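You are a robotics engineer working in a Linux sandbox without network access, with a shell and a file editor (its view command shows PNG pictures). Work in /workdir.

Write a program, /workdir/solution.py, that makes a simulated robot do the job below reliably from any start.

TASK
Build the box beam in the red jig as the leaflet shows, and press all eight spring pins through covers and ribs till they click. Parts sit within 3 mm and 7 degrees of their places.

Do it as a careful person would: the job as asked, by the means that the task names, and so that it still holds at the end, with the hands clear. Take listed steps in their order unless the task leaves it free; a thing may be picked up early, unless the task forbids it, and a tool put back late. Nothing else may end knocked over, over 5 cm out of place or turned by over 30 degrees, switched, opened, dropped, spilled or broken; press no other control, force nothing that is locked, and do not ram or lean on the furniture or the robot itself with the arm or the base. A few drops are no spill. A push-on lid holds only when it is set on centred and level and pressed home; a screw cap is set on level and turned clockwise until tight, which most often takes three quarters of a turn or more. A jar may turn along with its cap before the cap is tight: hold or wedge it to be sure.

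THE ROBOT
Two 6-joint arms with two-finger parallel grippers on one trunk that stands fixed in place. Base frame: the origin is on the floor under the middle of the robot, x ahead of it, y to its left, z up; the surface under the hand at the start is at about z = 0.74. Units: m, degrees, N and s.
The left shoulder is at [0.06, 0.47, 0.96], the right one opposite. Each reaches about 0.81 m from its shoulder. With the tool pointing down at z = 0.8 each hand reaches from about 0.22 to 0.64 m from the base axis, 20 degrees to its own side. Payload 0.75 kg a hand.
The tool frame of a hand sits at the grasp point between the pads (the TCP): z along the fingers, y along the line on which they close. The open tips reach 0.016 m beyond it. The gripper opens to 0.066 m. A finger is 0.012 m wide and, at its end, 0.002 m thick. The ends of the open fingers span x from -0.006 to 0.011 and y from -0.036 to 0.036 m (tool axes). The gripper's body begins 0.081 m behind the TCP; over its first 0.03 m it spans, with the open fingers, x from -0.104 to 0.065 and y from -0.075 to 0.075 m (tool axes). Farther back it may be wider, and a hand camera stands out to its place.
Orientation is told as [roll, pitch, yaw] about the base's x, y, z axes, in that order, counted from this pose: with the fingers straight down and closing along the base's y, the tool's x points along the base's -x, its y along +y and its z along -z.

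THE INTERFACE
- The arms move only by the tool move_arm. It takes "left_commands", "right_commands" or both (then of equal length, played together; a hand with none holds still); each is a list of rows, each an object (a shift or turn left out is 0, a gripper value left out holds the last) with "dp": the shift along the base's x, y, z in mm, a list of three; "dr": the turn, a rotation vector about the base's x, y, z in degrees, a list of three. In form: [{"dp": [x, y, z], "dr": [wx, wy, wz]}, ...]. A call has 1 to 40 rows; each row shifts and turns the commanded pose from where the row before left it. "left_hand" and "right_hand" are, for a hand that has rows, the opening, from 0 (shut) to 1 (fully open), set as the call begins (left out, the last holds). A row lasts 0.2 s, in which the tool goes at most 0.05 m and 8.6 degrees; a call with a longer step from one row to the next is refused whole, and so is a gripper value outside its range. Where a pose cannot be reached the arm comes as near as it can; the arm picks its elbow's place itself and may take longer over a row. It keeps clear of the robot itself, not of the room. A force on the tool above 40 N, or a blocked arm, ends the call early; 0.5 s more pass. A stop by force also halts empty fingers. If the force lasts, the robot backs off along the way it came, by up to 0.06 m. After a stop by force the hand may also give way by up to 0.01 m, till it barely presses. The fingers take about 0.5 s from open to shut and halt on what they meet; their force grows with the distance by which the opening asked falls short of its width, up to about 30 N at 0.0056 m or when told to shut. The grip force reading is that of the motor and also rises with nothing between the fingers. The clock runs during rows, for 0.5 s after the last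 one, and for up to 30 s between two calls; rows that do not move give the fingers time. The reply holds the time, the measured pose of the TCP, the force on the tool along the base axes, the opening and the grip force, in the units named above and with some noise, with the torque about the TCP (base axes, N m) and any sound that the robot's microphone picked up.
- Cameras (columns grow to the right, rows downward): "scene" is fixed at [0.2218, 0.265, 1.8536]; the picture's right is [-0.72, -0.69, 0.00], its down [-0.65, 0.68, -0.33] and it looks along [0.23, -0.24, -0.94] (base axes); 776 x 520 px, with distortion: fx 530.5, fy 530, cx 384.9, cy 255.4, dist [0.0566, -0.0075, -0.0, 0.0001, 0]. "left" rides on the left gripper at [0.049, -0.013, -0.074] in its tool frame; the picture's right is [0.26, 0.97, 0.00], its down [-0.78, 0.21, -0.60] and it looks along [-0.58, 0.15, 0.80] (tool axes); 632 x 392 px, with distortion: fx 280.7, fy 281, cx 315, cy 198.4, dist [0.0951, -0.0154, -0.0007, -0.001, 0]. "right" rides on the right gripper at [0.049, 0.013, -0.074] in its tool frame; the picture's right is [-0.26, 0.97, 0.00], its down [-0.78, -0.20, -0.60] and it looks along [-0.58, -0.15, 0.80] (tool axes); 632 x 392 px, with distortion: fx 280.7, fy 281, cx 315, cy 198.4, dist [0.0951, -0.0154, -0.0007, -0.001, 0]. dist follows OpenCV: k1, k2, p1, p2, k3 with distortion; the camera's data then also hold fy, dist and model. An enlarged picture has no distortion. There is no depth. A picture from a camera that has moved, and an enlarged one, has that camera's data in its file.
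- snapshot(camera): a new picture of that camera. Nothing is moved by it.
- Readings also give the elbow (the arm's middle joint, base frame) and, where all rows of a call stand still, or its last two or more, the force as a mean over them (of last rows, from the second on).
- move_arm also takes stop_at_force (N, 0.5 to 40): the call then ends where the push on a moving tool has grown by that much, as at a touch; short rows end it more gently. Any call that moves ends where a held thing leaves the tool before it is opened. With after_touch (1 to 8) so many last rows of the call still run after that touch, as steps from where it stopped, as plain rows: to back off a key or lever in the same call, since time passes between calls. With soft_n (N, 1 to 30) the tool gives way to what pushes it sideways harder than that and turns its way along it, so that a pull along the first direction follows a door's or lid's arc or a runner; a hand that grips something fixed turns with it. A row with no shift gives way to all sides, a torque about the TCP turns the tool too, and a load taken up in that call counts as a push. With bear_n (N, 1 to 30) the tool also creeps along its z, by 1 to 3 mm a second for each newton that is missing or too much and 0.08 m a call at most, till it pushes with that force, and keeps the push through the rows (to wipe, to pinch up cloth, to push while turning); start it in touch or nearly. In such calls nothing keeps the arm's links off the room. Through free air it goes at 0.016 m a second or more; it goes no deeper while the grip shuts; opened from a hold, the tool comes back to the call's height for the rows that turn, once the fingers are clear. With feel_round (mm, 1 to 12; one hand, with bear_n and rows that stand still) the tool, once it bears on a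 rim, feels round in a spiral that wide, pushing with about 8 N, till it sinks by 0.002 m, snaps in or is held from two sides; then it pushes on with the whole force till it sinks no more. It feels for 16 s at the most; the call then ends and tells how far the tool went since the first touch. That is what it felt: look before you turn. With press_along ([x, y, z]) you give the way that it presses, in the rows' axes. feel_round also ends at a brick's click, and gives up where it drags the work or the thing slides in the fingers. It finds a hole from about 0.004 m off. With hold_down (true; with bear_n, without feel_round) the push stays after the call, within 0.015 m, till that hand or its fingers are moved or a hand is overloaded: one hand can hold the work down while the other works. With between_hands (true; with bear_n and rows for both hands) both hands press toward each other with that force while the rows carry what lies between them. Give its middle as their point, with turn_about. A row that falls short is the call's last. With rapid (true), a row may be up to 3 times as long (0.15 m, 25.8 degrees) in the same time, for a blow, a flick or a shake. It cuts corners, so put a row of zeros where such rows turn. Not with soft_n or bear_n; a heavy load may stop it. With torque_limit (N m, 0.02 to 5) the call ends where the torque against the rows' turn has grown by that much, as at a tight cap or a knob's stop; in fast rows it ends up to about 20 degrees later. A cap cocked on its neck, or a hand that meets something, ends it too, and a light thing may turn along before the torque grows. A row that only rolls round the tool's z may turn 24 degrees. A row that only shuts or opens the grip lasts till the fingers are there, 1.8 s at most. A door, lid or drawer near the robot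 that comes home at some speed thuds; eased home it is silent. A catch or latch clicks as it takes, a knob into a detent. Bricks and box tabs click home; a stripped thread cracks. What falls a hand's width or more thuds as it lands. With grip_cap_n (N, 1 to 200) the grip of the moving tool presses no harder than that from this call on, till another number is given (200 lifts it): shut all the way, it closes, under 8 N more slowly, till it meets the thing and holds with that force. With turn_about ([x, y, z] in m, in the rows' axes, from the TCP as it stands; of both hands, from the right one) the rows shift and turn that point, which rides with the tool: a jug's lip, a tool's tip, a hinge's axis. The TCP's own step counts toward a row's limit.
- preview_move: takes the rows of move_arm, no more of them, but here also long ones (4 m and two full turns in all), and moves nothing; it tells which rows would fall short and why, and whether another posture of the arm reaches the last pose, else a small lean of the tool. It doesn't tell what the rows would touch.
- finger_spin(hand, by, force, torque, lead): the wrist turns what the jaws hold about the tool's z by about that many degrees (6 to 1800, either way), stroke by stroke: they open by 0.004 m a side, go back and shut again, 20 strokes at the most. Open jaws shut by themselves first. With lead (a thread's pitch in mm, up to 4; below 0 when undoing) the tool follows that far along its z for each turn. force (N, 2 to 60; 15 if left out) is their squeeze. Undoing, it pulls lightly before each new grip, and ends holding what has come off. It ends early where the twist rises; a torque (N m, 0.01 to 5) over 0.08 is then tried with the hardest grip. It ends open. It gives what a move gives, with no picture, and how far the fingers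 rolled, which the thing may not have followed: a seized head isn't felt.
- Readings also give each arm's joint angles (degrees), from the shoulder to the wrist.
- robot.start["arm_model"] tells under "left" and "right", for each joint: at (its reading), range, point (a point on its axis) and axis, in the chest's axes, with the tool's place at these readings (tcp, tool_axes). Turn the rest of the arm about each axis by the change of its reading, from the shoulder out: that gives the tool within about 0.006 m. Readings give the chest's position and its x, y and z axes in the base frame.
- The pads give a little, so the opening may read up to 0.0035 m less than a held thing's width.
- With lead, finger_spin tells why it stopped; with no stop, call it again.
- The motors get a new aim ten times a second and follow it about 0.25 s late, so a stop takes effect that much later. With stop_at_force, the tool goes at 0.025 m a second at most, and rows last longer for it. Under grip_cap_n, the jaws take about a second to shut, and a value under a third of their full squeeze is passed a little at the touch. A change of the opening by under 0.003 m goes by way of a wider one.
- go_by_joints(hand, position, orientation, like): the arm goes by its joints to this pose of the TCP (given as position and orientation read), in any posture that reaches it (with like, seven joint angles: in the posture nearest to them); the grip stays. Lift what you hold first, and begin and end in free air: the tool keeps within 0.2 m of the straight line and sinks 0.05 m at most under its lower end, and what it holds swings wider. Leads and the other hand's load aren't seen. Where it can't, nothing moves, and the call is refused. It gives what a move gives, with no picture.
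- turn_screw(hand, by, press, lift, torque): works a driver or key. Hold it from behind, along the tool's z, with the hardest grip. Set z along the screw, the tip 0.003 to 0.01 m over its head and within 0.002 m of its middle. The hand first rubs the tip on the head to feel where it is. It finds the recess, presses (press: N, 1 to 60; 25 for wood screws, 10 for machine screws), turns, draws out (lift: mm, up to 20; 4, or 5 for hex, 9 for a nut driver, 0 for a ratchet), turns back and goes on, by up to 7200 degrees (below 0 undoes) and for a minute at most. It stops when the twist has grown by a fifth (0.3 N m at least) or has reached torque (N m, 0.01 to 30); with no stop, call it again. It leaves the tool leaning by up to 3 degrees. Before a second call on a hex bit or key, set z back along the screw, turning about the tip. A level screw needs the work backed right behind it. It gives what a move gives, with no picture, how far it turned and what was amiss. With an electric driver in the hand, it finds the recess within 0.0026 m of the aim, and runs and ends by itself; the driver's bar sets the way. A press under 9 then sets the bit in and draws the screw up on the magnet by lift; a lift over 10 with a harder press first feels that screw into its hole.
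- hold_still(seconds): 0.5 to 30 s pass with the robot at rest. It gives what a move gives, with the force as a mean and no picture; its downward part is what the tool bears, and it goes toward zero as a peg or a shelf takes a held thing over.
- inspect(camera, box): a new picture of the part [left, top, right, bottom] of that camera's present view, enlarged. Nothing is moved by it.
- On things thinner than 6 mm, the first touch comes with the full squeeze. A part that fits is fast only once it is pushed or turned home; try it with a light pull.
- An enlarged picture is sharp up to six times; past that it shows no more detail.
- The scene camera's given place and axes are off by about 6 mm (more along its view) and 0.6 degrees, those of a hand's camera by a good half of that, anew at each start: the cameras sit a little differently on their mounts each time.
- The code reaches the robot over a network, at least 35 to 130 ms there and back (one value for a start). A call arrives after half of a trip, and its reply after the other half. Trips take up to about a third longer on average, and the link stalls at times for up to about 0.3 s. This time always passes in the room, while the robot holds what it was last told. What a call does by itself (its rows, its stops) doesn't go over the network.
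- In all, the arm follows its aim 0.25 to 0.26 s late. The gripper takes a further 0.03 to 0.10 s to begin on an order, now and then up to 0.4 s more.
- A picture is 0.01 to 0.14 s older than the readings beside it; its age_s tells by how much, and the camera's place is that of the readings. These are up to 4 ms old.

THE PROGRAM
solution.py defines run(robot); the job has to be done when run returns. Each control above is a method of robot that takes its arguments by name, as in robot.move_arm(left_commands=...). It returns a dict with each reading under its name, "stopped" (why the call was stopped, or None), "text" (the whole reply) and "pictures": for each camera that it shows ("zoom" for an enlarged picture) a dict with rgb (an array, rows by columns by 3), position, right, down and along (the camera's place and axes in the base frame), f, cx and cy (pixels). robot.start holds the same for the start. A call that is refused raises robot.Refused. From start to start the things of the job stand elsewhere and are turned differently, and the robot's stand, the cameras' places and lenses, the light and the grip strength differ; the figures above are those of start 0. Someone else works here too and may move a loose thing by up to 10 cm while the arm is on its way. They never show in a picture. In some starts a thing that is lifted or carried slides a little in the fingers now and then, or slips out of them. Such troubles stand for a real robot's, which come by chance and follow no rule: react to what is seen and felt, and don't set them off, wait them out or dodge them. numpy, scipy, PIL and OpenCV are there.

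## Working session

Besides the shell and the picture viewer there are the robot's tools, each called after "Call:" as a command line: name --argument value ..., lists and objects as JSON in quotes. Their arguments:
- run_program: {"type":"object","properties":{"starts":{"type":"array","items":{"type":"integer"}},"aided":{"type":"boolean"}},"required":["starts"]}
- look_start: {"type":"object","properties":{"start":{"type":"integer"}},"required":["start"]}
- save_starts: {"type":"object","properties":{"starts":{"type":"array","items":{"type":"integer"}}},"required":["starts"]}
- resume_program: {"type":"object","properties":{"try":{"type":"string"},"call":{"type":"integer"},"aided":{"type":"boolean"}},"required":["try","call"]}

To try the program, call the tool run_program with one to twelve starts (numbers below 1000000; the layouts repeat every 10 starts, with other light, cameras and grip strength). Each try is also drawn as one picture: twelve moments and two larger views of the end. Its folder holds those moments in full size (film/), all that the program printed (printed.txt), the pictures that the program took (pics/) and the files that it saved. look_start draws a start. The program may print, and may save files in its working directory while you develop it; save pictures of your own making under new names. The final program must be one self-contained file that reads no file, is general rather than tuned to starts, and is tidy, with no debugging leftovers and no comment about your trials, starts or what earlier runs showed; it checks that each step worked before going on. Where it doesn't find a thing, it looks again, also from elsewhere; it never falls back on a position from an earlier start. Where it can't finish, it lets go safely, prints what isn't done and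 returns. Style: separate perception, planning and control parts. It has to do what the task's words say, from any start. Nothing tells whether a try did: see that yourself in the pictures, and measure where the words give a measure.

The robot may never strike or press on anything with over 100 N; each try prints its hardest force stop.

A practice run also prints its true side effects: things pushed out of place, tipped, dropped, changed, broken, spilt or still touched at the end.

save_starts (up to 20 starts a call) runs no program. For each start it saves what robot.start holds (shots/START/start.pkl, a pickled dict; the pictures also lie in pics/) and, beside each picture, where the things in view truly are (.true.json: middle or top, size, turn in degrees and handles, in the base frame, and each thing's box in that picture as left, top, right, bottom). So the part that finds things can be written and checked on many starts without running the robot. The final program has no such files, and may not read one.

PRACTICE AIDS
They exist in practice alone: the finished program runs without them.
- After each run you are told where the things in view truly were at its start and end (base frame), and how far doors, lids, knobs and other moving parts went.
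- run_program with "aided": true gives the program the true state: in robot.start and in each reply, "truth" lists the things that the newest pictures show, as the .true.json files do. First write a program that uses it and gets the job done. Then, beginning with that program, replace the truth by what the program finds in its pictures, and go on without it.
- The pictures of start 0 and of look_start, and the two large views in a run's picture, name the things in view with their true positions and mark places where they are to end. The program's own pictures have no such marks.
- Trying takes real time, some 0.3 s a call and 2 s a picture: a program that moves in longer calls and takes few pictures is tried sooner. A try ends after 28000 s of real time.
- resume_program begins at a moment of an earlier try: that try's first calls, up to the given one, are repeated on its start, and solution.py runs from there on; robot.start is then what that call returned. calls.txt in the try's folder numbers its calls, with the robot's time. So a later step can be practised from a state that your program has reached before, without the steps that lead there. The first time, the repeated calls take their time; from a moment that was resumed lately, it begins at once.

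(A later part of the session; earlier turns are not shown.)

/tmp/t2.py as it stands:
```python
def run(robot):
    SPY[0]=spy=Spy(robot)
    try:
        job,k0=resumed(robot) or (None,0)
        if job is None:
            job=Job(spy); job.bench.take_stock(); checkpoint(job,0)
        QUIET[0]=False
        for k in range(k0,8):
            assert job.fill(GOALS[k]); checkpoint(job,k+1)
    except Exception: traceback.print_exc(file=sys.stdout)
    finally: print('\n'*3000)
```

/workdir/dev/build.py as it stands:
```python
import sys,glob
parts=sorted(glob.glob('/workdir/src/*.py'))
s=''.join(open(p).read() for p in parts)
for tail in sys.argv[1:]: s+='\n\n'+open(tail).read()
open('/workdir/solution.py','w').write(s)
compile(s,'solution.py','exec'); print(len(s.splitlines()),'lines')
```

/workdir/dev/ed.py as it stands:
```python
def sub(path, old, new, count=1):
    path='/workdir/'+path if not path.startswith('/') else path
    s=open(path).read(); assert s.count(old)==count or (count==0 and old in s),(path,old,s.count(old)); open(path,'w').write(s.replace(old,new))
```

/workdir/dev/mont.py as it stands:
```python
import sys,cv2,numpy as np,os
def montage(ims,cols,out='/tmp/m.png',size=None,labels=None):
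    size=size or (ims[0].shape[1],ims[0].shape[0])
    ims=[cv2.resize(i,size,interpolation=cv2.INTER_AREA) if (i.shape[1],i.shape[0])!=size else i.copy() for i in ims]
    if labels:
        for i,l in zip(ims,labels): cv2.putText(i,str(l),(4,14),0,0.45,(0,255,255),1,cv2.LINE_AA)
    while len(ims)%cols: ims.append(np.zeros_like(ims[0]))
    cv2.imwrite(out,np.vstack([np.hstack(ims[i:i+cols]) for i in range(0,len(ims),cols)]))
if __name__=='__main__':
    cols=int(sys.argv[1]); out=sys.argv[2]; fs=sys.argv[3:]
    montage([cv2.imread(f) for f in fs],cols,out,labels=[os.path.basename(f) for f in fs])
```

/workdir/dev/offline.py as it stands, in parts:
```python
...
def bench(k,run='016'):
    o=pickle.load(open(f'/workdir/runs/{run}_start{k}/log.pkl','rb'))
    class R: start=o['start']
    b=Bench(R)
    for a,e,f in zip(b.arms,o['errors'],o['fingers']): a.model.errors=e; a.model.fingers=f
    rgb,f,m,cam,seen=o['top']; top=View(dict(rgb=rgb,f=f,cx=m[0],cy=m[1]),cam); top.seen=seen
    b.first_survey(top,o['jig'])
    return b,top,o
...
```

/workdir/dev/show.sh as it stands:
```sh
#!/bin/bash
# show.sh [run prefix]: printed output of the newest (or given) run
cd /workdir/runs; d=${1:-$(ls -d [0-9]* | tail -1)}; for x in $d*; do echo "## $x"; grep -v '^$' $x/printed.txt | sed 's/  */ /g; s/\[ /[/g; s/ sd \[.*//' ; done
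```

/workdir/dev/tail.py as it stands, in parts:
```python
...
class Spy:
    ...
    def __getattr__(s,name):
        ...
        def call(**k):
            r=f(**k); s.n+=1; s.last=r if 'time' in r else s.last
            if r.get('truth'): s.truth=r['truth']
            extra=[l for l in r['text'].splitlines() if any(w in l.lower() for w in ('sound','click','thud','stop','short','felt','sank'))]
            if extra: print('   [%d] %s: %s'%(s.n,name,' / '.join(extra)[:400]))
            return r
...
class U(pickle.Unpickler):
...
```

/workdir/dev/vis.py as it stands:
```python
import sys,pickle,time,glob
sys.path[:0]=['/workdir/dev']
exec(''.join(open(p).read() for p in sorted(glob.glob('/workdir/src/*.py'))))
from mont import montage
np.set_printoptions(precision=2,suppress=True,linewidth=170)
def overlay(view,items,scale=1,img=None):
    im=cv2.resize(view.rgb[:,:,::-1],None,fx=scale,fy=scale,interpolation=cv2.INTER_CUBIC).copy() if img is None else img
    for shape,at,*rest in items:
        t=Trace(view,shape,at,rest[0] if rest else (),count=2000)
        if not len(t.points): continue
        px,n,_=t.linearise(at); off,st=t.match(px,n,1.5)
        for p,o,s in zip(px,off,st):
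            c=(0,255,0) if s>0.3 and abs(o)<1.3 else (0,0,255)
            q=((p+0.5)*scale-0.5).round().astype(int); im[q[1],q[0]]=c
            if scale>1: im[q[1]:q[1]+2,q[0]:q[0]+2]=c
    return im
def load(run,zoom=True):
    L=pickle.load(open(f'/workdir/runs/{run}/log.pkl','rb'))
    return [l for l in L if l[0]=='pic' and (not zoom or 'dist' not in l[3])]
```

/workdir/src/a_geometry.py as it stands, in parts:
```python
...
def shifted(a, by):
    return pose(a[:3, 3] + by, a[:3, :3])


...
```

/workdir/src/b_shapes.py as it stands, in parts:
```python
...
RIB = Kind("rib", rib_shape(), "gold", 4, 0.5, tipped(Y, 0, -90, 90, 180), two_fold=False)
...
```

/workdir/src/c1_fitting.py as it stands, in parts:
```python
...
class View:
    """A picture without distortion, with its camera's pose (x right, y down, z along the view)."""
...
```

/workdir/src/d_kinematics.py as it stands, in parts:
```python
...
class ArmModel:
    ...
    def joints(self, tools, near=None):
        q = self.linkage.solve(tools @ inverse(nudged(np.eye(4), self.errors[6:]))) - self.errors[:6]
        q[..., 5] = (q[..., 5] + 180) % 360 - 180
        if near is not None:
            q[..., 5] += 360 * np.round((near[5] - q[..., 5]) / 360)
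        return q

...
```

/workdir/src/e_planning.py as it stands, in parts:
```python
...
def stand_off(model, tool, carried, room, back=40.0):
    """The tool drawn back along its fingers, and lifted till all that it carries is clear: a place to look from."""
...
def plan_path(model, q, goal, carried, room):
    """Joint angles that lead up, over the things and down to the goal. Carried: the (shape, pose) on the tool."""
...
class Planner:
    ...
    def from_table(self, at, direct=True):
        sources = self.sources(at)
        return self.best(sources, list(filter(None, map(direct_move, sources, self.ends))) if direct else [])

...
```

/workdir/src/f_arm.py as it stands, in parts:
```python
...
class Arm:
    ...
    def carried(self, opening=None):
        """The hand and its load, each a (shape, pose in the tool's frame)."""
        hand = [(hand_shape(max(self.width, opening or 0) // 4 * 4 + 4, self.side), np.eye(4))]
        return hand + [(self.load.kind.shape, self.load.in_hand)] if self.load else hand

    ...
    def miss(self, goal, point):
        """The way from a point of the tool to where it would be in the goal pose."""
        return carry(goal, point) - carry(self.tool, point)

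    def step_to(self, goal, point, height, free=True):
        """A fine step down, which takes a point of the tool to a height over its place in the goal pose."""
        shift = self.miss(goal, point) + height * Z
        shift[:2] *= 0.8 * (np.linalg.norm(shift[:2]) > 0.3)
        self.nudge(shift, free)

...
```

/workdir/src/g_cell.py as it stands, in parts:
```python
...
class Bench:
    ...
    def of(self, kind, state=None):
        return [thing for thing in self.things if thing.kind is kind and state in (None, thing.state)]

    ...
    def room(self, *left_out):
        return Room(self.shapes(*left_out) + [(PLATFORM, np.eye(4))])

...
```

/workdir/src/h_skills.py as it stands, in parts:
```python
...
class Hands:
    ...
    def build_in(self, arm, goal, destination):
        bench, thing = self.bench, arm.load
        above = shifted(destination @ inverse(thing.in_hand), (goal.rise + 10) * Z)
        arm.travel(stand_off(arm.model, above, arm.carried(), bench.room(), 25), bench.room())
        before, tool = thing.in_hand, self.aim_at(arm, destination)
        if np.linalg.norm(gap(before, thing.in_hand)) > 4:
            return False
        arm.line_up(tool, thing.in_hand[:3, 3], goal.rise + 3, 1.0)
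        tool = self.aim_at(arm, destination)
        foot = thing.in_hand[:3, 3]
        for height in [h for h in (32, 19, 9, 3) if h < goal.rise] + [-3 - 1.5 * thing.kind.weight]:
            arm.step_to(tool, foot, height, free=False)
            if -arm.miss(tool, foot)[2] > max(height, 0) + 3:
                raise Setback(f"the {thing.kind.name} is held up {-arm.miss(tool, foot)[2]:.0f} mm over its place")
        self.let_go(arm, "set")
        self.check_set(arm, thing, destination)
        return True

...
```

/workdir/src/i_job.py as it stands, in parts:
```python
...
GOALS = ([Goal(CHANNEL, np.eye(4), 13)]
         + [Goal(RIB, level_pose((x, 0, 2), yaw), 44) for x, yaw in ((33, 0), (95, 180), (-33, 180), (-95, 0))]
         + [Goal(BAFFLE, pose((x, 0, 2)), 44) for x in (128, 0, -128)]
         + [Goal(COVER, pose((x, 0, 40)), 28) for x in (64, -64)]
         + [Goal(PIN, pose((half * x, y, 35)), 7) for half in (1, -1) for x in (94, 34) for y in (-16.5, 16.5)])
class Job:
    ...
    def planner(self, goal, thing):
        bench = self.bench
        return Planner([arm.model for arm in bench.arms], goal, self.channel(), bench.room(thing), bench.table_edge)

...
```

```bash
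/workdir/dev/show.sh
```

```text
## 021_start0
time: 188.9
left_position: [0.4119, 0.0889, 0.8302]
left_orientation: [-3.0, -37.6, -86.8]
left_ft_force: [-3.1, 3.0, 3.3]
left_moment: [0.06, 0.16, -0.18]
left_grip_width: 0.0
left_grasp_force: 21.0
left_joint angles: [36.1, 32.3, 0.0, 97.8, 52.7, 39.3, -90.8]
left_elbow: [0.2331, 0.3465, 1.183]
right_position: [0.1308, -0.7119, 1.0201]
right_orientation: [2.0, 1.3, -92.5]
right_ft_force: [-0.1, -1.6, 0.9]
right_moment: [0.01, 0.01, -0.04]
right_grip_width: 0.0499
right_grasp_force: 0.0
right_joint angles: [-75.5, -19.2, 0.0, 117.5, 2.4, 82.4, 16.6]
right_elbow: [0.0484, -0.4257, 1.2656]
left joints allow a turn about the tool's z of: [80.0, -260.0]
chest position: [-0.0, -0.0001, 0.9602]
chest axes: [[1.0, 0.0, 0.0], [0.0, 1.0, 0.0], [0.0, 0.0, 1.0]]
tool [418.85 91.18 830.31]
tool after opening [420.15 91.52 830.8 ] [-1.1 1.6 2.5]
tool [417.33 92.87 874.85] [0.4 -0.6 -7.1]
 [82] seen_place beam sup 0.79/0.73 n 163 d [-0.59 -0.42 0.12 0.01 -0.04 -0.07]
 [82] check_set CHANNEL sup 0.06/0.03 n 129 d [-0.9 0.78 -2.36 7.15 0.08 -2.14]
```

```bash
cd /workdir/runs && paste <(tail -n +44 020_start0/calls.txt) <(tail -n +44 021_start0/calls.txt) | column -t | head -50
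```

```text
bash: column: command not found
```

```bash
cd /workdir/runs && paste <(tail -n +44 020_start0/calls.txt) <(tail -n +44 021_start0/calls.txt) | head -50; ls 021_start0/film 021_start0/pics
```

```text
44 128.6 s move_arm	44 128.6 s move_arm
45 128.6 s snapshot	45 128.6 s snapshot
46 137.4 s move_arm	46 137.4 s move_arm
47 140.6 s move_arm	47 140.6 s move_arm
48 149.3 s move_arm	48 149.3 s move_arm
49 150.5 s move_arm	49 150.5 s move_arm
50 150.5 s snapshot	50 150.5 s snapshot
51 152.0 s move_arm	51 152.0 s move_arm
52 160.5 s move_arm	52 160.5 s move_arm
53 161.3 s move_arm	53 161.3 s move_arm
54 161.3 s inspect	54 161.3 s inspect
55 161.4 s inspect	55 161.4 s inspect
56 161.4 s inspect	56 161.4 s inspect
57 161.5 s inspect	57 161.5 s inspect
58 161.5 s inspect	58 161.5 s inspect
59 161.6 s inspect	59 161.6 s inspect
60 161.6 s inspect	60 161.6 s inspect
61 161.7 s inspect	61 161.7 s inspect
62 161.7 s inspect	62 161.7 s inspect
63 172.3 s move_arm	63 172.3 s move_arm
64 172.3 s snapshot	64 172.3 s snapshot
65 174.3 s move_arm	65 174.3 s move_arm
66 175.3 s move_arm	66 175.3 s move_arm
67 176.2 s move_arm	67 176.2 s move_arm
68 177.7 s move_arm	68 177.7 s move_arm
69 179.2 s move_arm	69 179.2 s move_arm
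70 179.3 s snapshot	70 179.3 s snapshot
71 185.3 s move_arm	71 181.6 s move_arm
72 185.4 s snapshot	72 181.6 s snapshot
73 187.2 s move_arm	73 183.5 s move_arm
74 188.2 s move_arm	74 184.4 s move_arm
75 189.1 s move_arm	75 185.4 s move_arm
76 189.1 s snapshot	76 185.4 s snapshot
77 190.4 s move_arm	77 186.7 s move_arm
78 191.3 s move_arm	78 187.6 s move_arm
79 192.7 s move_arm	79 188.9 s move_arm
80 193.9 s move_arm	80 190.1 s move_arm
	81 191.2 s move_arm
	82 191.3 s snapshot
021_start0/film:
00_137s.png
01_149s.png
02_149s.png
03_161s.png
04_161s.png
05_172s.png
06_172s.png
07_182s.png
08_182s.png
09_191s.png
10_191s.png
11_191s.png

021_start0/pics:
104_left.json
104_left.png
```

View /workdir/runs/021_start0/film.png

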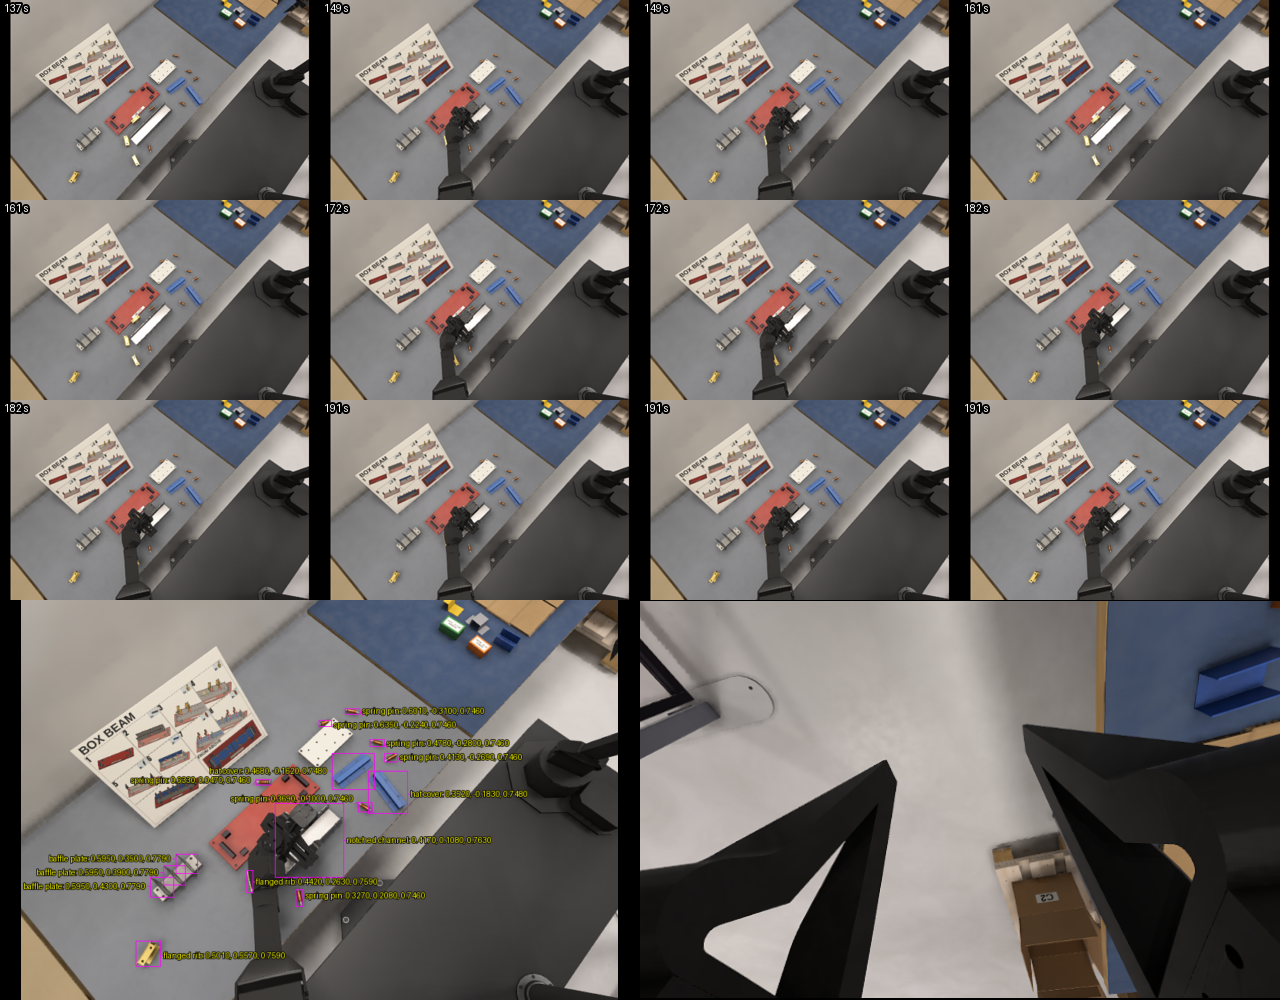

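Call:
resume_program --try "020_start0" --call 78

```text
start 0: the program ran to its end; ended at 193 s after 3 calls; force stops 0; side effects: none; picture: runs/022_start0/film.png
truly, at the start (base frame, m): notched channel middle [0.418, 0.064, 0.763], turned -90.0 degrees; flanged rib middle [0.489, 0.151, 0.759], turned -4.0 degrees; flanged rib middle [0.442, 0.263, 0.759], turned -121.0 degrees; flanged rib middle [0.501, 0.557, 0.759], turned -164.0 degrees; flanged rib middle [0.336, 0.299, 0.759], turned 74.0 degrees; baffle plate middle [0.595, 0.43, 0.779], turned -90.0 degrees; baffle plate middle [0.595, 0.39, 0.779], turned -90.0 degrees; baffle plate middle [0.595, 0.35, 0.779], turned -90.0 degrees; hat cover middle [0.352, -0.183, 0.748], turned -13.0 degrees; hat cover middle [0.468, -0.162, 0.748], turned -97.0 degrees; spring pin middle [0.413, -0.269, 0.746], turned -16.0 degrees; spring pin middle [0.327, 0.208, 0.746], turned 57.0 degrees; spring pin middle [0.601, -0.31, 0.746], turned 121.0 degrees; spring pin middle [0.369, -0.1, 0.746], turned -81.0 degrees; spring pin middle [0.478, -0.28, 0.746], turned -67.0 degrees; spring pin middle [0.474, 0.043, 0.746], turned 170.0 degrees
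truly, at the end (base frame, m): notched channel middle [0.555, 0.11, 0.773], turned -90.0 degrees; flanged rib middle [0.489, 0.151, 0.759], turned -4.0 degrees; flanged rib middle [0.442, 0.263, 0.759], turned -121.0 degrees; flanged rib middle [0.501, 0.557, 0.759], turned -164.0 degrees; flanged rib middle [0.336, 0.299, 0.759], turned 74.0 degrees; baffle plate middle [0.595, 0.43, 0.779], turned -90.0 degrees; baffle plate middle [0.595, 0.39, 0.779], turned -90.0 degrees; baffle plate middle [0.595, 0.35, 0.779], turned -90.0 degrees; hat cover middle [0.352, -0.183, 0.748], turned -13.0 degrees; hat cover middle [0.468, -0.162, 0.748], turned -97.0 degrees; spring pin middle [0.413, -0.269, 0.746], turned -16.0 degrees; spring pin middle [0.327, 0.208, 0.746], turned 57.0 degrees; spring pin middle [0.601, -0.31, 0.746], turned 121.0 degrees; spring pin middle [0.369, -0.1, 0.746], turned -81.0 degrees; spring pin middle [0.478, -0.28, 0.746], turned -67.0 degrees; spring pin middle [0.474, 0.043, 0.746], turned 170.0 degrees
```

```bash
/workdir/dev/show.sh | grep -v '^right\|^chest'
```

```text
## 022_start0
time: 191.3
left_position: [0.5534, 0.1107, 0.7921]
left_orientation: [-4.1, -36.4, -84.9]
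left_ft_force: [3.6, 0.6, 3.8]
left_moment: [0.34, 0.29, -0.21]
left_grip_width: 0.0537
left_grasp_force: 29.8
left_joint angles: [25.8, 55.5, 0.0, 59.8, 41.2, 55.8, -81.7]
left_elbow: [0.3161, 0.3485, 1.082]
left joints allow a turn about the tool's z of: [90.0, -250.0]
tool [560.15 112.89 793.14]
tool after opening [560.67 112.21 794.04] [-12.6 6.6 3. ]
tool [557.93 113.15 834.46] [2.3 -0.9 -7.1]
 [82] seen_place beam sup 0.77/0.65 n 124 d [-1.05 -0.06 -0.09 0.02 -0. -0.04]
 [82] check_set CHANNEL sup 0.60/0.55 n 333 d [0.52 -0.19 0.19 0.24 -0.04 -0.01]
```

```bash
cd /workdir && python3 - <<'EOF'
import sys; sys.path.insert(0,'/workdir/dev')
from ed import sub
sub('src/h_skills.py','''        for height in [h for h in (32, 19, 9, 3) if h < goal.rise] + [-3 - 1.5 * thing.kind.weight]:
            arm.step_to(tool, foot, height, free=False)
            if -arm.miss(tool, foot)[2] > max(height, 0) + 3:
''','''        for height in [h for h in (32, 19, 8, 0) if h < goal.rise]:
            arm.step_to(tool, foot, height, free=False)
            if -arm.miss(tool, foot)[2] > max(height + 4, 8):
''')
EOF
python3 dev/build.py dev/tail.py /tmp/t2.py
```

```text
2010 lines
```

Call:
resume_program --try "019_start0" --call 47

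```text
start 0: the program ran to its end; ended at 342 s after 129 calls; force stops 4, the hardest at 40 N; side effects: beam rib on the floor; picture: runs/023_start0/film.png
truly, at the start (base frame, m): notched channel middle [0.418, 0.064, 0.763], turned -90.0 degrees; flanged rib middle [0.489, 0.151, 0.759], turned -4.0 degrees; flanged rib middle [0.442, 0.263, 0.759], turned -121.0 degrees; flanged rib middle [0.501, 0.557, 0.759], turned -164.0 degrees; flanged rib middle [0.336, 0.299, 0.759], turned 74.0 degrees; baffle plate middle [0.595, 0.43, 0.779], turned -90.0 degrees; baffle plate middle [0.595, 0.39, 0.779], turned -90.0 degrees; baffle plate middle [0.595, 0.35, 0.779], turned -90.0 degrees; hat cover middle [0.352, -0.183, 0.748], turned -13.0 degrees; hat cover middle [0.468, -0.162, 0.748], turned -97.0 degrees; spring pin middle [0.413, -0.269, 0.746], turned -16.0 degrees; spring pin middle [0.327, 0.208, 0.746], turned 57.0 degrees; spring pin middle [0.601, -0.31, 0.746], turned 121.0 degrees; spring pin middle [0.369, -0.1, 0.746], turned -81.0 degrees; spring pin middle [0.478, -0.28, 0.746], turned -67.0 degrees; spring pin middle [0.474, 0.043, 0.746], turned 170.0 degrees
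truly, at the end (base frame, m): notched channel middle [0.555, 0.11, 0.773], turned -90.0 degrees; flanged rib middle [0.489, 0.151, 0.759], turned -4.0 degrees; flanged rib middle [0.554, 0.144, 0.771], turned 90.0 degrees; flanged rib middle [0.555, 0.206, 0.771], turned -90.0 degrees; baffle plate middle [0.595, 0.43, 0.779], turned -90.0 degrees; baffle plate middle [0.595, 0.39, 0.779], turned -90.0 degrees; baffle plate middle [0.595, 0.35, 0.779], turned -90.0 degrees; hat cover middle [0.352, -0.183, 0.748], turned -13.0 degrees; hat cover middle [0.468, -0.162, 0.748], turned -97.0 degrees; spring pin middle [0.413, -0.269, 0.746], turned -16.0 degrees; spring pin middle [0.327, 0.208, 0.746], turned 57.0 degrees; spring pin middle [0.601, -0.31, 0.746], turned 121.0 degrees; spring pin middle [0.369, -0.1, 0.746], turned -81.0 degrees; spring pin middle [0.478, -0.28, 0.746], turned -67.0 degrees; spring pin middle [0.635, -0.224, 0.746], turned 155.0 degrees; spring pin middle [0.633, 0.047, 0.746], turned -48.0 degrees
```

```bash
/workdir/dev/show.sh | tail -n +12
```

```text
 [68] grip 0 -> 53.8 force 30.2
 [69] glide off [0. 0.1 -1.3 0.1 0.1 -0.1]
 [70] check_hold CHANNEL sup 0.65/0.61 n 549 d [0.2 -0.45 0.39 -0.14 -0.25 0.2 ]
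BUILD IN channel [0. 0. 0.] by left t37L bend 48
 [72] check_hold CHANNEL sup 0.60/0.59 n 538 d [-0.45 1.05 -2.21 -0.05 0.9 -0.12]
 [72] seen_place beam sup 0.00/0.00 n 0 d [0. 0. 0. 0. 0. 0.]
 [73] glide off [-3.7 0.4 -5.1 0.3 0.8 -0.4]
 [74] step h20.0 off [-0.54 -1.28 20.81] rot [0. 0.5 -0.5] F [-16.1 7.4 -2. ]
 [75] step h16.0 off [-0.12 -0.99 17.5 ] rot [0.1 0.6 -0.3] F [-3.1 0.8 -1. ]
 [76] move_arm: stops so far: 1, the hardest at 40 N / stopped in row 4 (left hand): the force on the tool passed its limit at 40 N (the readings are from after the stop); the commanded pose is now the measured one
the left arm's move ended early: stopped in row 4 (left hand): the force on the tool passed its limit at 40 N (the readings are from after the stop); the commanded pose is now the measured one
 [77] move_arm: stops so far: 1, the hardest at 40 N
 [78] go_by_joints: stops so far: 1, the hardest at 40 N
 [79] check_hold CHANNEL sup 0.57/0.55 n 540 d [0.11 -0.63 -0.07 -1.11 -0.2 0.04]
BUILD IN channel [0. 0. 0.] by left t36L bend 48
 [80] move_arm: stops so far: 2, the hardest at 40 N / stopped in row 4 (left hand): the force on the tool passed its limit at 40 N (the readings are from after the stop); the commanded pose is now the measured one
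the left arm's move ended early: stopped in row 4 (left hand): the force on the tool passed its limit at 40 N (the readings are from after the stop); the commanded pose is now the measured one
 [81] move_arm: stops so far: 2, the hardest at 40 N
 [82] go_by_joints: stops so far: 2, the hardest at 40 N
 [83] check_hold CHANNEL sup 0.59/0.56 n 538 d [-0. -0.22 0.13 -0.28 0.15 0.05]
BUILD IN channel [0. 0. 0.] by left t35L bend 48
 [84] move_arm: stops so far: 3, the hardest at 40 N / stopped in row 4 (left hand): the force on the tool passed its limit at 40 N (the readings are from after the stop); the commanded pose is now the measured one
the left arm's move ended early: stopped in row 4 (left hand): the force on the tool passed its limit at 40 N (the readings are from after the stop); the commanded pose is now the measured one
 [85] move_arm: stops so far: 3, the hardest at 40 N
 [86] go_by_joints: stops so far: 3, the hardest at 40 N
 [87] check_hold CHANNEL sup 0.60/0.56 n 539 d [-0.03 0.02 -0.03 -0.12 -0.03 0.01]
BUILD IN channel [0. 0. 0.] by left t35L bend 48
 [88] move_arm: stops so far: 4, the hardest at 40 N / stopped in row 5 (left hand): the force on the tool passed its limit at 40 N (the readings are from after the stop); the commanded pose is now the measured one
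the left arm's move ended early: stopped in row 5 (left hand): the force on the tool passed its limit at 40 N (the readings are from after the stop); the commanded pose is now the measured one
 [89] move_arm: stops so far: 4, the hardest at 40 N
 [90] go_by_joints: stops so far: 4, the hardest at 40 N
 [91] check_hold CHANNEL sup 0.59/0.54 n 538 d [-0.01 -0.04 0.01 -0.01 0.01 -0.01]
BUILD IN channel [0. 0. 0.] by left t35L bend 48
 [92] move_arm: stops so far: 4, the hardest at 40 N
 [93] check_hold CHANNEL sup 0.62/0.59 n 537 d [0.01 0.11 -0.21 0.12 -0.11 0.04]
 [93] seen_place beam sup 0.00/0.00 n 0 d [0. 0. 0. 0. 0. 0.]
 [94] move_arm: stops so far: 4, the hardest at 40 N
 [94] glide off [1.2 0.1 1.2 -0. -0.4 0.2]
 [95] move_arm: stops so far: 4, the hardest at 40 N
 [95] step h20.0 off [1.75 -0.12 20.37] rot [-0.1 -0.6 0.1] F [0.2 0.6 0. ]
 [96] move_arm: stops so far: 4, the hardest at 40 N
 [96] step h16.0 off [0.3 0.42 16.54] rot [-0.1 -0.5 0.3] F [2.3 -0.2 -0.2]
 [97] check_hold CHANNEL sup 0.61/0.59 n 538 d [-0.02 -0.05 0.07 -0.03 0.08 -0.02]
 [97] seen_place beam sup 0.00/0.00 n 0 d [0. 0. 0. 0. 0. 0.]
 [98] move_arm: stops so far: 4, the hardest at 40 N
 [98] step h8.0 off [0.03 0.16 8.37] rot [-0.1 -0. 0.2] F [-11.8 6.6 1.2]
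 [99] move_arm: stops so far: 4, the hardest at 40 N
 [99] step h0.0 off [0.49 -1.08 0.96] rot [-0.1 -0.2 0.1] F [-5.8 2.9 0. ]
 [100] move_arm: stops so far: 4, the hardest at 40 N
 [100] grip 66.0 -> 65.9 force 0.1
 [101] move_arm: stops so far: 4, the hardest at 40 N
 [101] glide off [1.2 -0.2 1.2 -0.3 -0.2 0. ]
 [102] seen_place beam sup 0.79/0.71 n 163 d [-0.62 -0.15 -0.05 0.08 0.01 -0.04]
 [102] check_set CHANNEL sup 0.64/0.58 n 256 d [0.06 0.09 -0.02 0.03 -0.14 0.1 ]
=== checkpoint call 102 (goal 1) t=214 cpu=4
PICK rib [504. 558. 759.] by left t25L o38 w18 sk0 cost 0.0 final True
 [103] move_arm: stops so far: 4, the hardest at 40 N
 [104] recognise RIB sup 0.55/0.53 n 355 d [-0.88 -0. -0.34 0.03 0.26 0.54]
 [104] recognise RIB sup 0.47/0.41 n 340 d [-2.31 -0.81 0.08 0.37 -0.23 0.58]
 [105] move_arm: stops so far: 4, the hardest at 40 N
 [105] glide off [0.5 3.1 1.1 18.6 -64.1 141.9]
 [106] move_arm: stops so far: 4, the hardest at 40 N
 [106] step h4.0 off [0.16 2.71 4.37] rot [18.7 -64.1 142.1] F [2.5 0.3 4.2]
 [107] move_arm: stops so far: 4, the hardest at 40 N
 [107] step h0.0 off [-0.06 0.38 -0.43] rot [18.8 -64.1 142.2] F [1.3 0.1 3.9]
 [108] move_arm: stops so far: 4, the hardest at 40 N
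 [108] grip 0 -> 16.1 force 30.0
 [109] move_arm: stops so far: 4, the hardest at 40 N
 [109] glide off [-0.6 -0.4 -1. 2.5 -8.1 18.5]
 [110] check_hold RIB sup 0.26/0.09 n 313 d [-0.89 -4.15 -2.08 -1.98 -1.68 1.55]
 [110] check_hold RIB sup 0.32/0.17 n 252 d [3.92 -6.62 -8.45 7.12 -1.25 -2.46]
the rib is not seen in the fingers
 [111] move_arm: stops so far: 4, the hardest at 40 N
 [111] glide off [-1.7 0.8 -0.5 1.4 -4. 9.2]
 [112] check_hold RIB sup 0.27/0.08 n 311 d [0.23 -4.59 -3.48 -2.67 -2.34 0.97]
 [112] check_hold RIB sup 0.32/0.20 n 265 d [5.99 -6.72 -9.36 3.93 -1.47 -2.32]
 [113] move_arm: stops so far: 4, the hardest at 40 N
SURVEY baf[599 351 779] baf[599 391 779] baf[598 431 780] rib[446 263 759] rib[340 298 759] rib[504 558 759]LOST rib[493 151 759] cov[473 -161 748] cov[358 -182 748] pin[639 -222 746] pin[330 207 747] pin[419 -267 746] pin[636 48 747] pin[605 -307 746] pin[374 -99 747] pin[482 -277 747] pin[478 44 746]
PICK rib [446. 263. 759.] by left t15H o38 w18 sk0 cost 0.0 final True
 [123] move_arm: heard: thud / stops so far: 4, the hardest at 40 N
 [124] move_arm: stops so far: 4, the hardest at 40 N
 [125] recognise RIB sup 0.72/0.67 n 256 d [-0.63 0.68 -0.33 0.02 0.01 0.03]
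 [125] recognise RIB sup 0.69/0.68 n 366 d [-1.86 -1.44 -0.17 -0.39 0.27 -0.04]
 [126] move_arm: stops so far: 4, the hardest at 40 N
 [126] glide off [-0.4 0.9 0. -0.9 0.6 -3.2]
 [127] move_arm: stops so far: 4, the hardest at 40 N
 [127] step h4.0 off [-1.91 1.81 2.59] rot [-0.6 1.2 -3. ] F [-8.6 4.9 3.7]
 [128] move_arm: stops so far: 4, the hardest at 40 N
 [128] step h0.0 off [-0.07 0.2 0.2 ] rot [-0.6 1.1 -2.9] F [-8.6 5.5 3.2]
 [129] move_arm: stops so far: 4, the hardest at 40 N
 [129] grip 0 -> 16.8 force 30.0
 [130] move_arm: stops so far: 4, the hardest at 40 N
 [130] glide off [2.1 -1.4 2.1 -0. -0.2 0.1]
 [131] check_hold RIB sup 0.59/0.52 n 348 d [0.24 -0.67 -0.65 -1.83 -0.82 0.17]
BUILD IN rib [33. 0. 2.] by left t17H bend 53
 [132] move_arm: stops so far: 4, the hardest at 40 N
 [133] move_arm: stops so far: 4, the hardest at 40 N
 [134] check_hold RIB sup 0.63/0.61 n 325 d [-1.78 0.24 -1.34 0.36 2.42 -0.41]
 [134] seen_place beam sup 0.69/0.61 n 691 d [-0.42 0.15 -0.24 0.04 -0.05 -0. ]
 [135] move_arm: stops so far: 4, the hardest at 40 N
 [135] glide off [0.1 0.2 -0.4 0. 0.1 -0.3]
 [136] move_arm: stops so far: 4, the hardest at 40 N
 [136] step h51.0 off [0.57 0.19 51.14] rot [-0. 0. -0.] F [0.9 -0.4 3.8]
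 [137] move_arm: stops so far: 4, the hardest at 40 N
 [137] step h47.0 off [0.08 0.7 46.14] rot [-0. 0. -0.] F [3.2 -1.7 2.9]
 [138] check_hold RIB sup 0.56/0.51 n 355 d [1.91 0.19 1.84 0.44 -2.76 0.39]
 [138] seen_place beam sup 0.68/0.59 n 611 d [-0.57 0.27 -0.41 0. -0.06 -0. ]
 [139] move_arm: stops so far: 4, the hardest at 40 N
 [139] step h32.0 off [1.25 1.42 31.27] rot [0.5 -2.9 0.5] F [1.5 -1. 3. ]
 [140] move_arm: stops so far: 4, the hardest at 40 N
 [140] step h19.0 off [1.82 0.43 21.93] rot [0.3 -3.1 0.7] F [0.8 0.8 5.5]
 [141] move_arm: stops so far: 4, the hardest at 40 N
 [141] step h8.0 off [2.06 -0.89 8.91] rot [0.2 -3.4 0.6] F [3.6 -1.4 6.4]
 [142] move_arm: stops so far: 4, the hardest at 40 N
 [142] step h0.0 off [2.66 -0.8 1.99] rot [-0.1 -3.7 0.4] F [4.5 -2.9 4.7]
 [143] move_arm: stops so far: 4, the hardest at 40 N
 [143] grip 38 -> 37.7 force 0.1
 [144] move_arm: stops so far: 4, the hardest at 40 N
 [144] glide off [1.8 -0.9 3.2 -5.8 -0.3 15.7]
 [145] seen_place beam sup 0.71/0.62 n 517 d [-0.81 0.05 -0.41 -0.06 -0.23 0. ]
 [145] check_set RIB sup 0.66/0.60 n 242 d [-0.25 0.65 -0.8 0.76 -0.35 -0.24]
=== checkpoint call 145 (goal 2) t=288 cpu=7
PICK rib [340. 298. 759.] by left t15H o38 w18 sk0 cost 0.0 final True
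 [146] move_arm: stops so far: 4, the hardest at 40 N
 [147] recognise RIB sup 0.61/0.56 n 276 d [-0.1 0.71 -0.69 0.17 -0.01 0.06]
 [147] recognise RIB sup 0.58/0.54 n 308 d [0.49 3.26 -0.74 1.11 -0.28 -0.02]
 [148] move_arm: stops so far: 4, the hardest at 40 N
 [148] glide off [-0.3 -0.9 0. 0.9 0.3 2.8]
 [149] move_arm: stops so far: 4, the hardest at 40 N
 [149] step h4.0 off [-1.34 0.21 3.17] rot [0.9 0.3 2.4] F [1.6 -1.3 4. ]
 [150] move_arm: stops so far: 4, the hardest at 40 N
 [150] step h0.0 off [0.72 -0.24 -0.49] rot [1. 0.4 2.4] F [-5.5 3.6 2.1]
 [151] move_arm: stops so far: 4, the hardest at 40 N
 [151] grip 0 -> 16.1 force 29.8
 [152] move_arm: stops so far: 4, the hardest at 40 N
 [152] glide off [2.6 -0.6 0.8 -1.5 -0.5 -4.8]
 [153] check_hold RIB sup 0.69/0.66 n 331 d [1.58 2. -0.65 1.83 -3.24 -0.13]
BUILD IN rib [95. 0. 2.] by left t18H bend 65
 [154] move_arm: stops so far: 4, the hardest at 40 N
 [155] check_hold RIB sup 0.71/0.65 n 465 d [0.24 -0.11 0.95 -1.13 0.26 0.44]
 [155] seen_place beam sup 0.65/0.49 n 630 d [-0.6 0.59 -0.05 0.05 -0.28 -0.05]
 [156] move_arm: stops so far: 4, the hardest at 40 N
 [156] glide off [0.7 0.8 -0.3 0.4 0.2 -1.2]
 [157] move_arm: stops so far: 4, the hardest at 40 N
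 [157] step h51.0 off [0.5 1.41 51.42] rot [0.3 0.2 -0.9] F [1.2 -0.4 3.5]
 [158] move_arm: stops so far: 4, the hardest at 40 N
 [158] step h47.0 off [0.48 1.1 46.12] rot [0.4 0.2 -0.7] F [0.8 -0.1 2.8]
 [159] move_arm: stops so far: 4, the hardest at 40 N
 [159] glide off [-0.2 -0.6 0.2 -0.1 -0.3 -0.1]
 [160] move_arm: stops so far: 4, the hardest at 40 N
 [160] step h51.0 off [-1.13 -0.06 49.6 ] rot [0.2 0.2 -0.1] F [-9.4 5.6 1.6]
 [161] move_arm: stops so far: 4, the hardest at 40 N
 [161] step h47.0 off [-0.42 -0.07 47.4 ] rot [0.2 0.2 -0.2] F [-11. 5.8 1.7]
 [162] check_hold RIB sup 0.72/0.68 n 460 d [0.13 0.05 -0.23 0.07 -0.79 0.15]
 [162] seen_place beam sup 0.65/0.52 n 468 d [-0.26 0.41 -0.38 0.02 -0.25 -0.01]
 [163] move_arm: stops so far: 4, the hardest at 40 N
 [163] step h32.0 off [0.47 -0.8 30.16] rot [0.3 -0.9 0.1] F [-10.9 6.9 1.7]
 [164] move_arm: stops so far: 4, the hardest at 40 N
 [164] step h19.0 off [0.27 -0.55 20.79] rot [-0.2 -1.3 -0.1] F [2. -1.3 3.6]
 [165] move_arm: stops so far: 4, the hardest at 40 N
 [165] step h8.0 off [0.76 -0.28 9.09] rot [-0.3 -1.7 -0.3] F [3. -2.1 4.8]
 [166] move_arm: stops so far: 4, the hardest at 40 N
 [166] step h0.0 off [1.25 -0.01 -0.19] rot [0.3 -0.9 0. ] F [-8.8 6.5 3.7]
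 [167] move_arm: stops so far: 4, the hardest at 40 N
 [167] grip 38 -> 38.5 force 0.2
 [168] move_arm: stops so far: 4, the hardest at 40 N
 [168] glide off [-0.1 -1. 0.6 0. -0.1 -0.2]
 [169] seen_place beam sup 0.65/0.43 n 524 d [-0.47 0.45 -0.05 -0.02 -0.31 -0.03]
 [169] check_set RIB sup 0.57/0.54 n 225 d [-0.05 -0.05 -0.81 0.18 -0.31 -0.57]
=== checkpoint call 169 (goal 3) t=322 cpu=7
PICK rib [493. 151. 759.] by left t25L o38 w18 sk0 cost 2.2 final True
 [170] move_arm: stops so far: 4, the hardest at 40 N
 [171] move_arm: stops so far: 4, the hardest at 40 N
 [172] recognise RIB sup 0.58/0.42 n 326 d [-0.37 1.57 -0.71 0.07 -0.09 0.13]
 [172] recognise RIB sup 0.54/0.39 n 338 d [1.63 1.13 -0.38 0.01 -0.14 -0.2 ]
 [173] move_arm: left hand out of reach, approached as far as the arm can: row 6 (row 6: joint 6 at its end (1 is at the shoulder); short by 0.001 m and 7.0 degrees) / stops so far: 4, the hardest at 40 N
the left arm's move ended early: out of reach
 [174] move_arm: stops so far: 4, the hardest at 40 N
 [175] go_by_joints: stops so far: 4, the hardest at 40 N
 [176] move_arm: left hand out of reach, approached as far as the arm can: row 21 (row 21: joint 6 at its end (1 is at the shoulder); short by 0.001 m and 7.0 degrees) / stops so far: 4, the hardest at 40 N
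Traceback (most recent call last):
 File "solution.py", line 1916, in fill
 if self.advance(goal):
 ~~~~~~~~~~~~^^^^^^
 File "solution.py", line 1895, in advance
 hands.pick_up(thing, move)
 ~~~~~~~~~~~~~^^^^^^^^^^^^^
 File "solution.py", line 1982, in g
 print(say(s,*a,**k)); return f(s,*a,**k)
 ~^^^^^^^^^^
 File "solution.py", line 1733, in pick_up
 arm.glide(shifted(tool, HOVER * Z), shifted(tool, 11 * Z), opening=move.opening)
 ~~~~~~~~~^^^^^^^^^^^^^^^^^^^^^^^^^^^^^^^^^^^^^^^^^^^^^^^^^^^^^^^^^^^^^^^^^^^^^^^
 File "solution.py", line 1975, in g
 r=f(s,*a,**k)
 File "solution.py", line 1455, in glide
 self.sweep([q for start, end in legs for q in straight(self.model, start, end, self.q)], **options)
 ~~~~~~~~~~^^^^^^^^^^^^^^^^^^^^^^^^^^^^^^^^^^^^^^^^^^^^^^^^^^^^^^^^^^^^^^^^^^^^^^^^^^^^^^^^^^^^^^^^^
 File "solution.py", line 1497, in sweep
 self.send([self.linkage.tool(np.clip(aim, *self.linkage.limits.T)) for aim in aims[1:] + aims[-1:]], **options)
 ~~~~~~~~~^^^^^^^^^^^^^^^^^^^^^^^^^^^^^^^^^^^^^^^^^^^^^^^^^^^^^^^^^^^^^^^^^^^^^^^^^^^^^^^^^^^^^^^^^^^^^^^^^^^^^^
 File "solution.py", line 1433, in send
 raise Setback(f"the {self.side} arm's move ended early: {trouble}")
<run_path>.Setback: the left arm's move ended early: out of reach
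During handling of the above exception, another exception occurred:
Traceback (most recent call last):
 File "solution.py", line 2008, in run
 assert job.fill(GOALS[k]); checkpoint(job,k+1)
 ~~~~~~~~^^^^^^^^^^
 File "solution.py", line 1920, in fill
 self.recover()
 ~~~~~~~~~~~~^^
 File "solution.py", line 1911, in recover
 self.bench.survey()
 ~~~~~~~~~~~~~~~~~^^
 File "solution.py", line 1975, in g
 r=f(s,*a,**k)
 File "solution.py", line 1703, in survey
 arm.park(self.room())
 ~~~~~~~~^^^^^^^^^^^^^
 File "solution.py", line 1480, in park
 self.travel(pose(self.linkage.shoulder + (70, 250 * outward, 60), about_z(75 * outward) @ POINTING_DOWN), room)
 ~~~~~~~~~~~^^^^^^^^^^^^^^^^^^^^^^^^^^^^^^^^^^^^^^^^^^^^^^^^^^^^^^^^^^^^^^^^^^^^^^^^^^^^^^^^^^^^^^^^^^^^^^^^^^^^
 File "solution.py", line 1448, in travel
 self.sweep(plan_path(self.model, self.q, goal, self.carried(opening), room), opening=opening)
 ~~~~~~~~~~^^^^^^^^^^^^^^^^^^^^^^^^^^^^^^^^^^^^^^^^^^^^^^^^^^^^^^^^^^^^^^^^^^^^^^^^^^^^^^^^^^^
 File "solution.py", line 1497, in sweep
 self.send([self.linkage.tool(np.clip(aim, *self.linkage.limits.T)) for aim in aims[1:] + aims[-1:]], **options)
 ~~~~~~~~~^^^^^^^^^^^^^^^^^^^^^^^^^^^^^^^^^^^^^^^^^^^^^^^^^^^^^^^^^^^^^^^^^^^^^^^^^^^^^^^^^^^^^^^^^^^^^^^^^^^^^^
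 File "solution.py", line 1433, in send
 raise Setback(f"the {self.side} arm's move ended early: {trouble}")
<run_path>.Setback: the left arm's move ended early: out of reach
```

```bash
cd /workdir && sed -i "s/extra=\[l for l in r\['text'\].splitlines() if any/extra=[l for l in r['text'].splitlines() if not l.startswith('stops so far') and any/" dev/tail.py && cat > dev/ck.py <<'EOF'
from vis import *
exec(open('/workdir/dev/tail.py').read())
SPY[0]=object()
def ck(path): return U(open('/workdir/runs/'+path,'rb')).load()[0]
def fits(run):
    f=open('/workdir/runs/%s/fits.pkl'%run,'rb'); out=[]
    while True:
        try: n,who,name,png,fo,mid,cam,scr,shape,guess,spread,screens,at=U(f).load()
        except EOFError: return out
        v=View(dict(f=fo,cx=mid[0],cy=mid[1],rgb=cv2.imdecode(png,1)),cam); v.screens=scr
        out.append(dict(n=n,who=who,name=name,view=v,shape=shape,guess=guess,spread=spread,screens=screens,at=at))
EOF
python3 - <<'EOF'
import sys; sys.path.insert(0,'/workdir/dev')
from ck import *
for n in (102,145,169):
    j=ck('023_start0/ck_%d.pkl'%n); a=j.bench.arms[0]; print(n,a.q,a.aim,a.model.joints(a.tool))
j=ck('023_start0/ck_102.pkl'); b=j.bench; a=b.arms[0]
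th=[t for t in b.of(RIB) if t.at[1,3]>500][0]
m=j.planner(GOALS[1],th).from_table(th.at)
print(a.model.joints(th.at@m.approach))
look=stand_off(a.model, shifted(th.at @ m.approach, 10 * Z), a.carried(m.opening), b.room())
print(np.array(plan_path(a.model,a.q,look,a.carried(38),b.room())))
EOF
```

```text
102 [ 25.1   48.53  59.92  36.78  61.2  -76.73] [ 25.04  46.38  59.63  36.78  61.28 -76.6 ] [ 25.1   48.53  59.92  36.78  61.2  -76.73]
145 [  38.32   41.12   69.09  -14.96   55.2  -112.89] [  38.3    38.98   68.86  -14.51   55.03 -113.27] [  38.32   41.12   69.09  -14.96   55.2  -112.89]
169 [  34.25   37.57   75.6   -17.28   56.47 -133.85] [  34.35   35.69   75.39  -17.08   56.47 -133.92] [  34.25   37.57   75.6   -17.28   56.47 -133.85]
[ -0.32  39.27  90.14 -28.98  61.65 126.32]
[[ 25.1   47.37  59.03  36.08  62.83 -75.3 ]
 [ 25.1   46.32  57.92  35.41  64.56 -73.86]
 [ 25.1   46.32  57.92  35.41  64.56 -73.86]
 [  1.68  29.36  84.84 -25.73  76.03 120.62]
 [  1.68  29.36  84.84 -25.73  76.03 120.62]
 [  1.68  31.67  86.53 -26.25  72.42 122.4 ]
 [  1.68  34.27  87.75 -26.88  68.98 124.18]]
```

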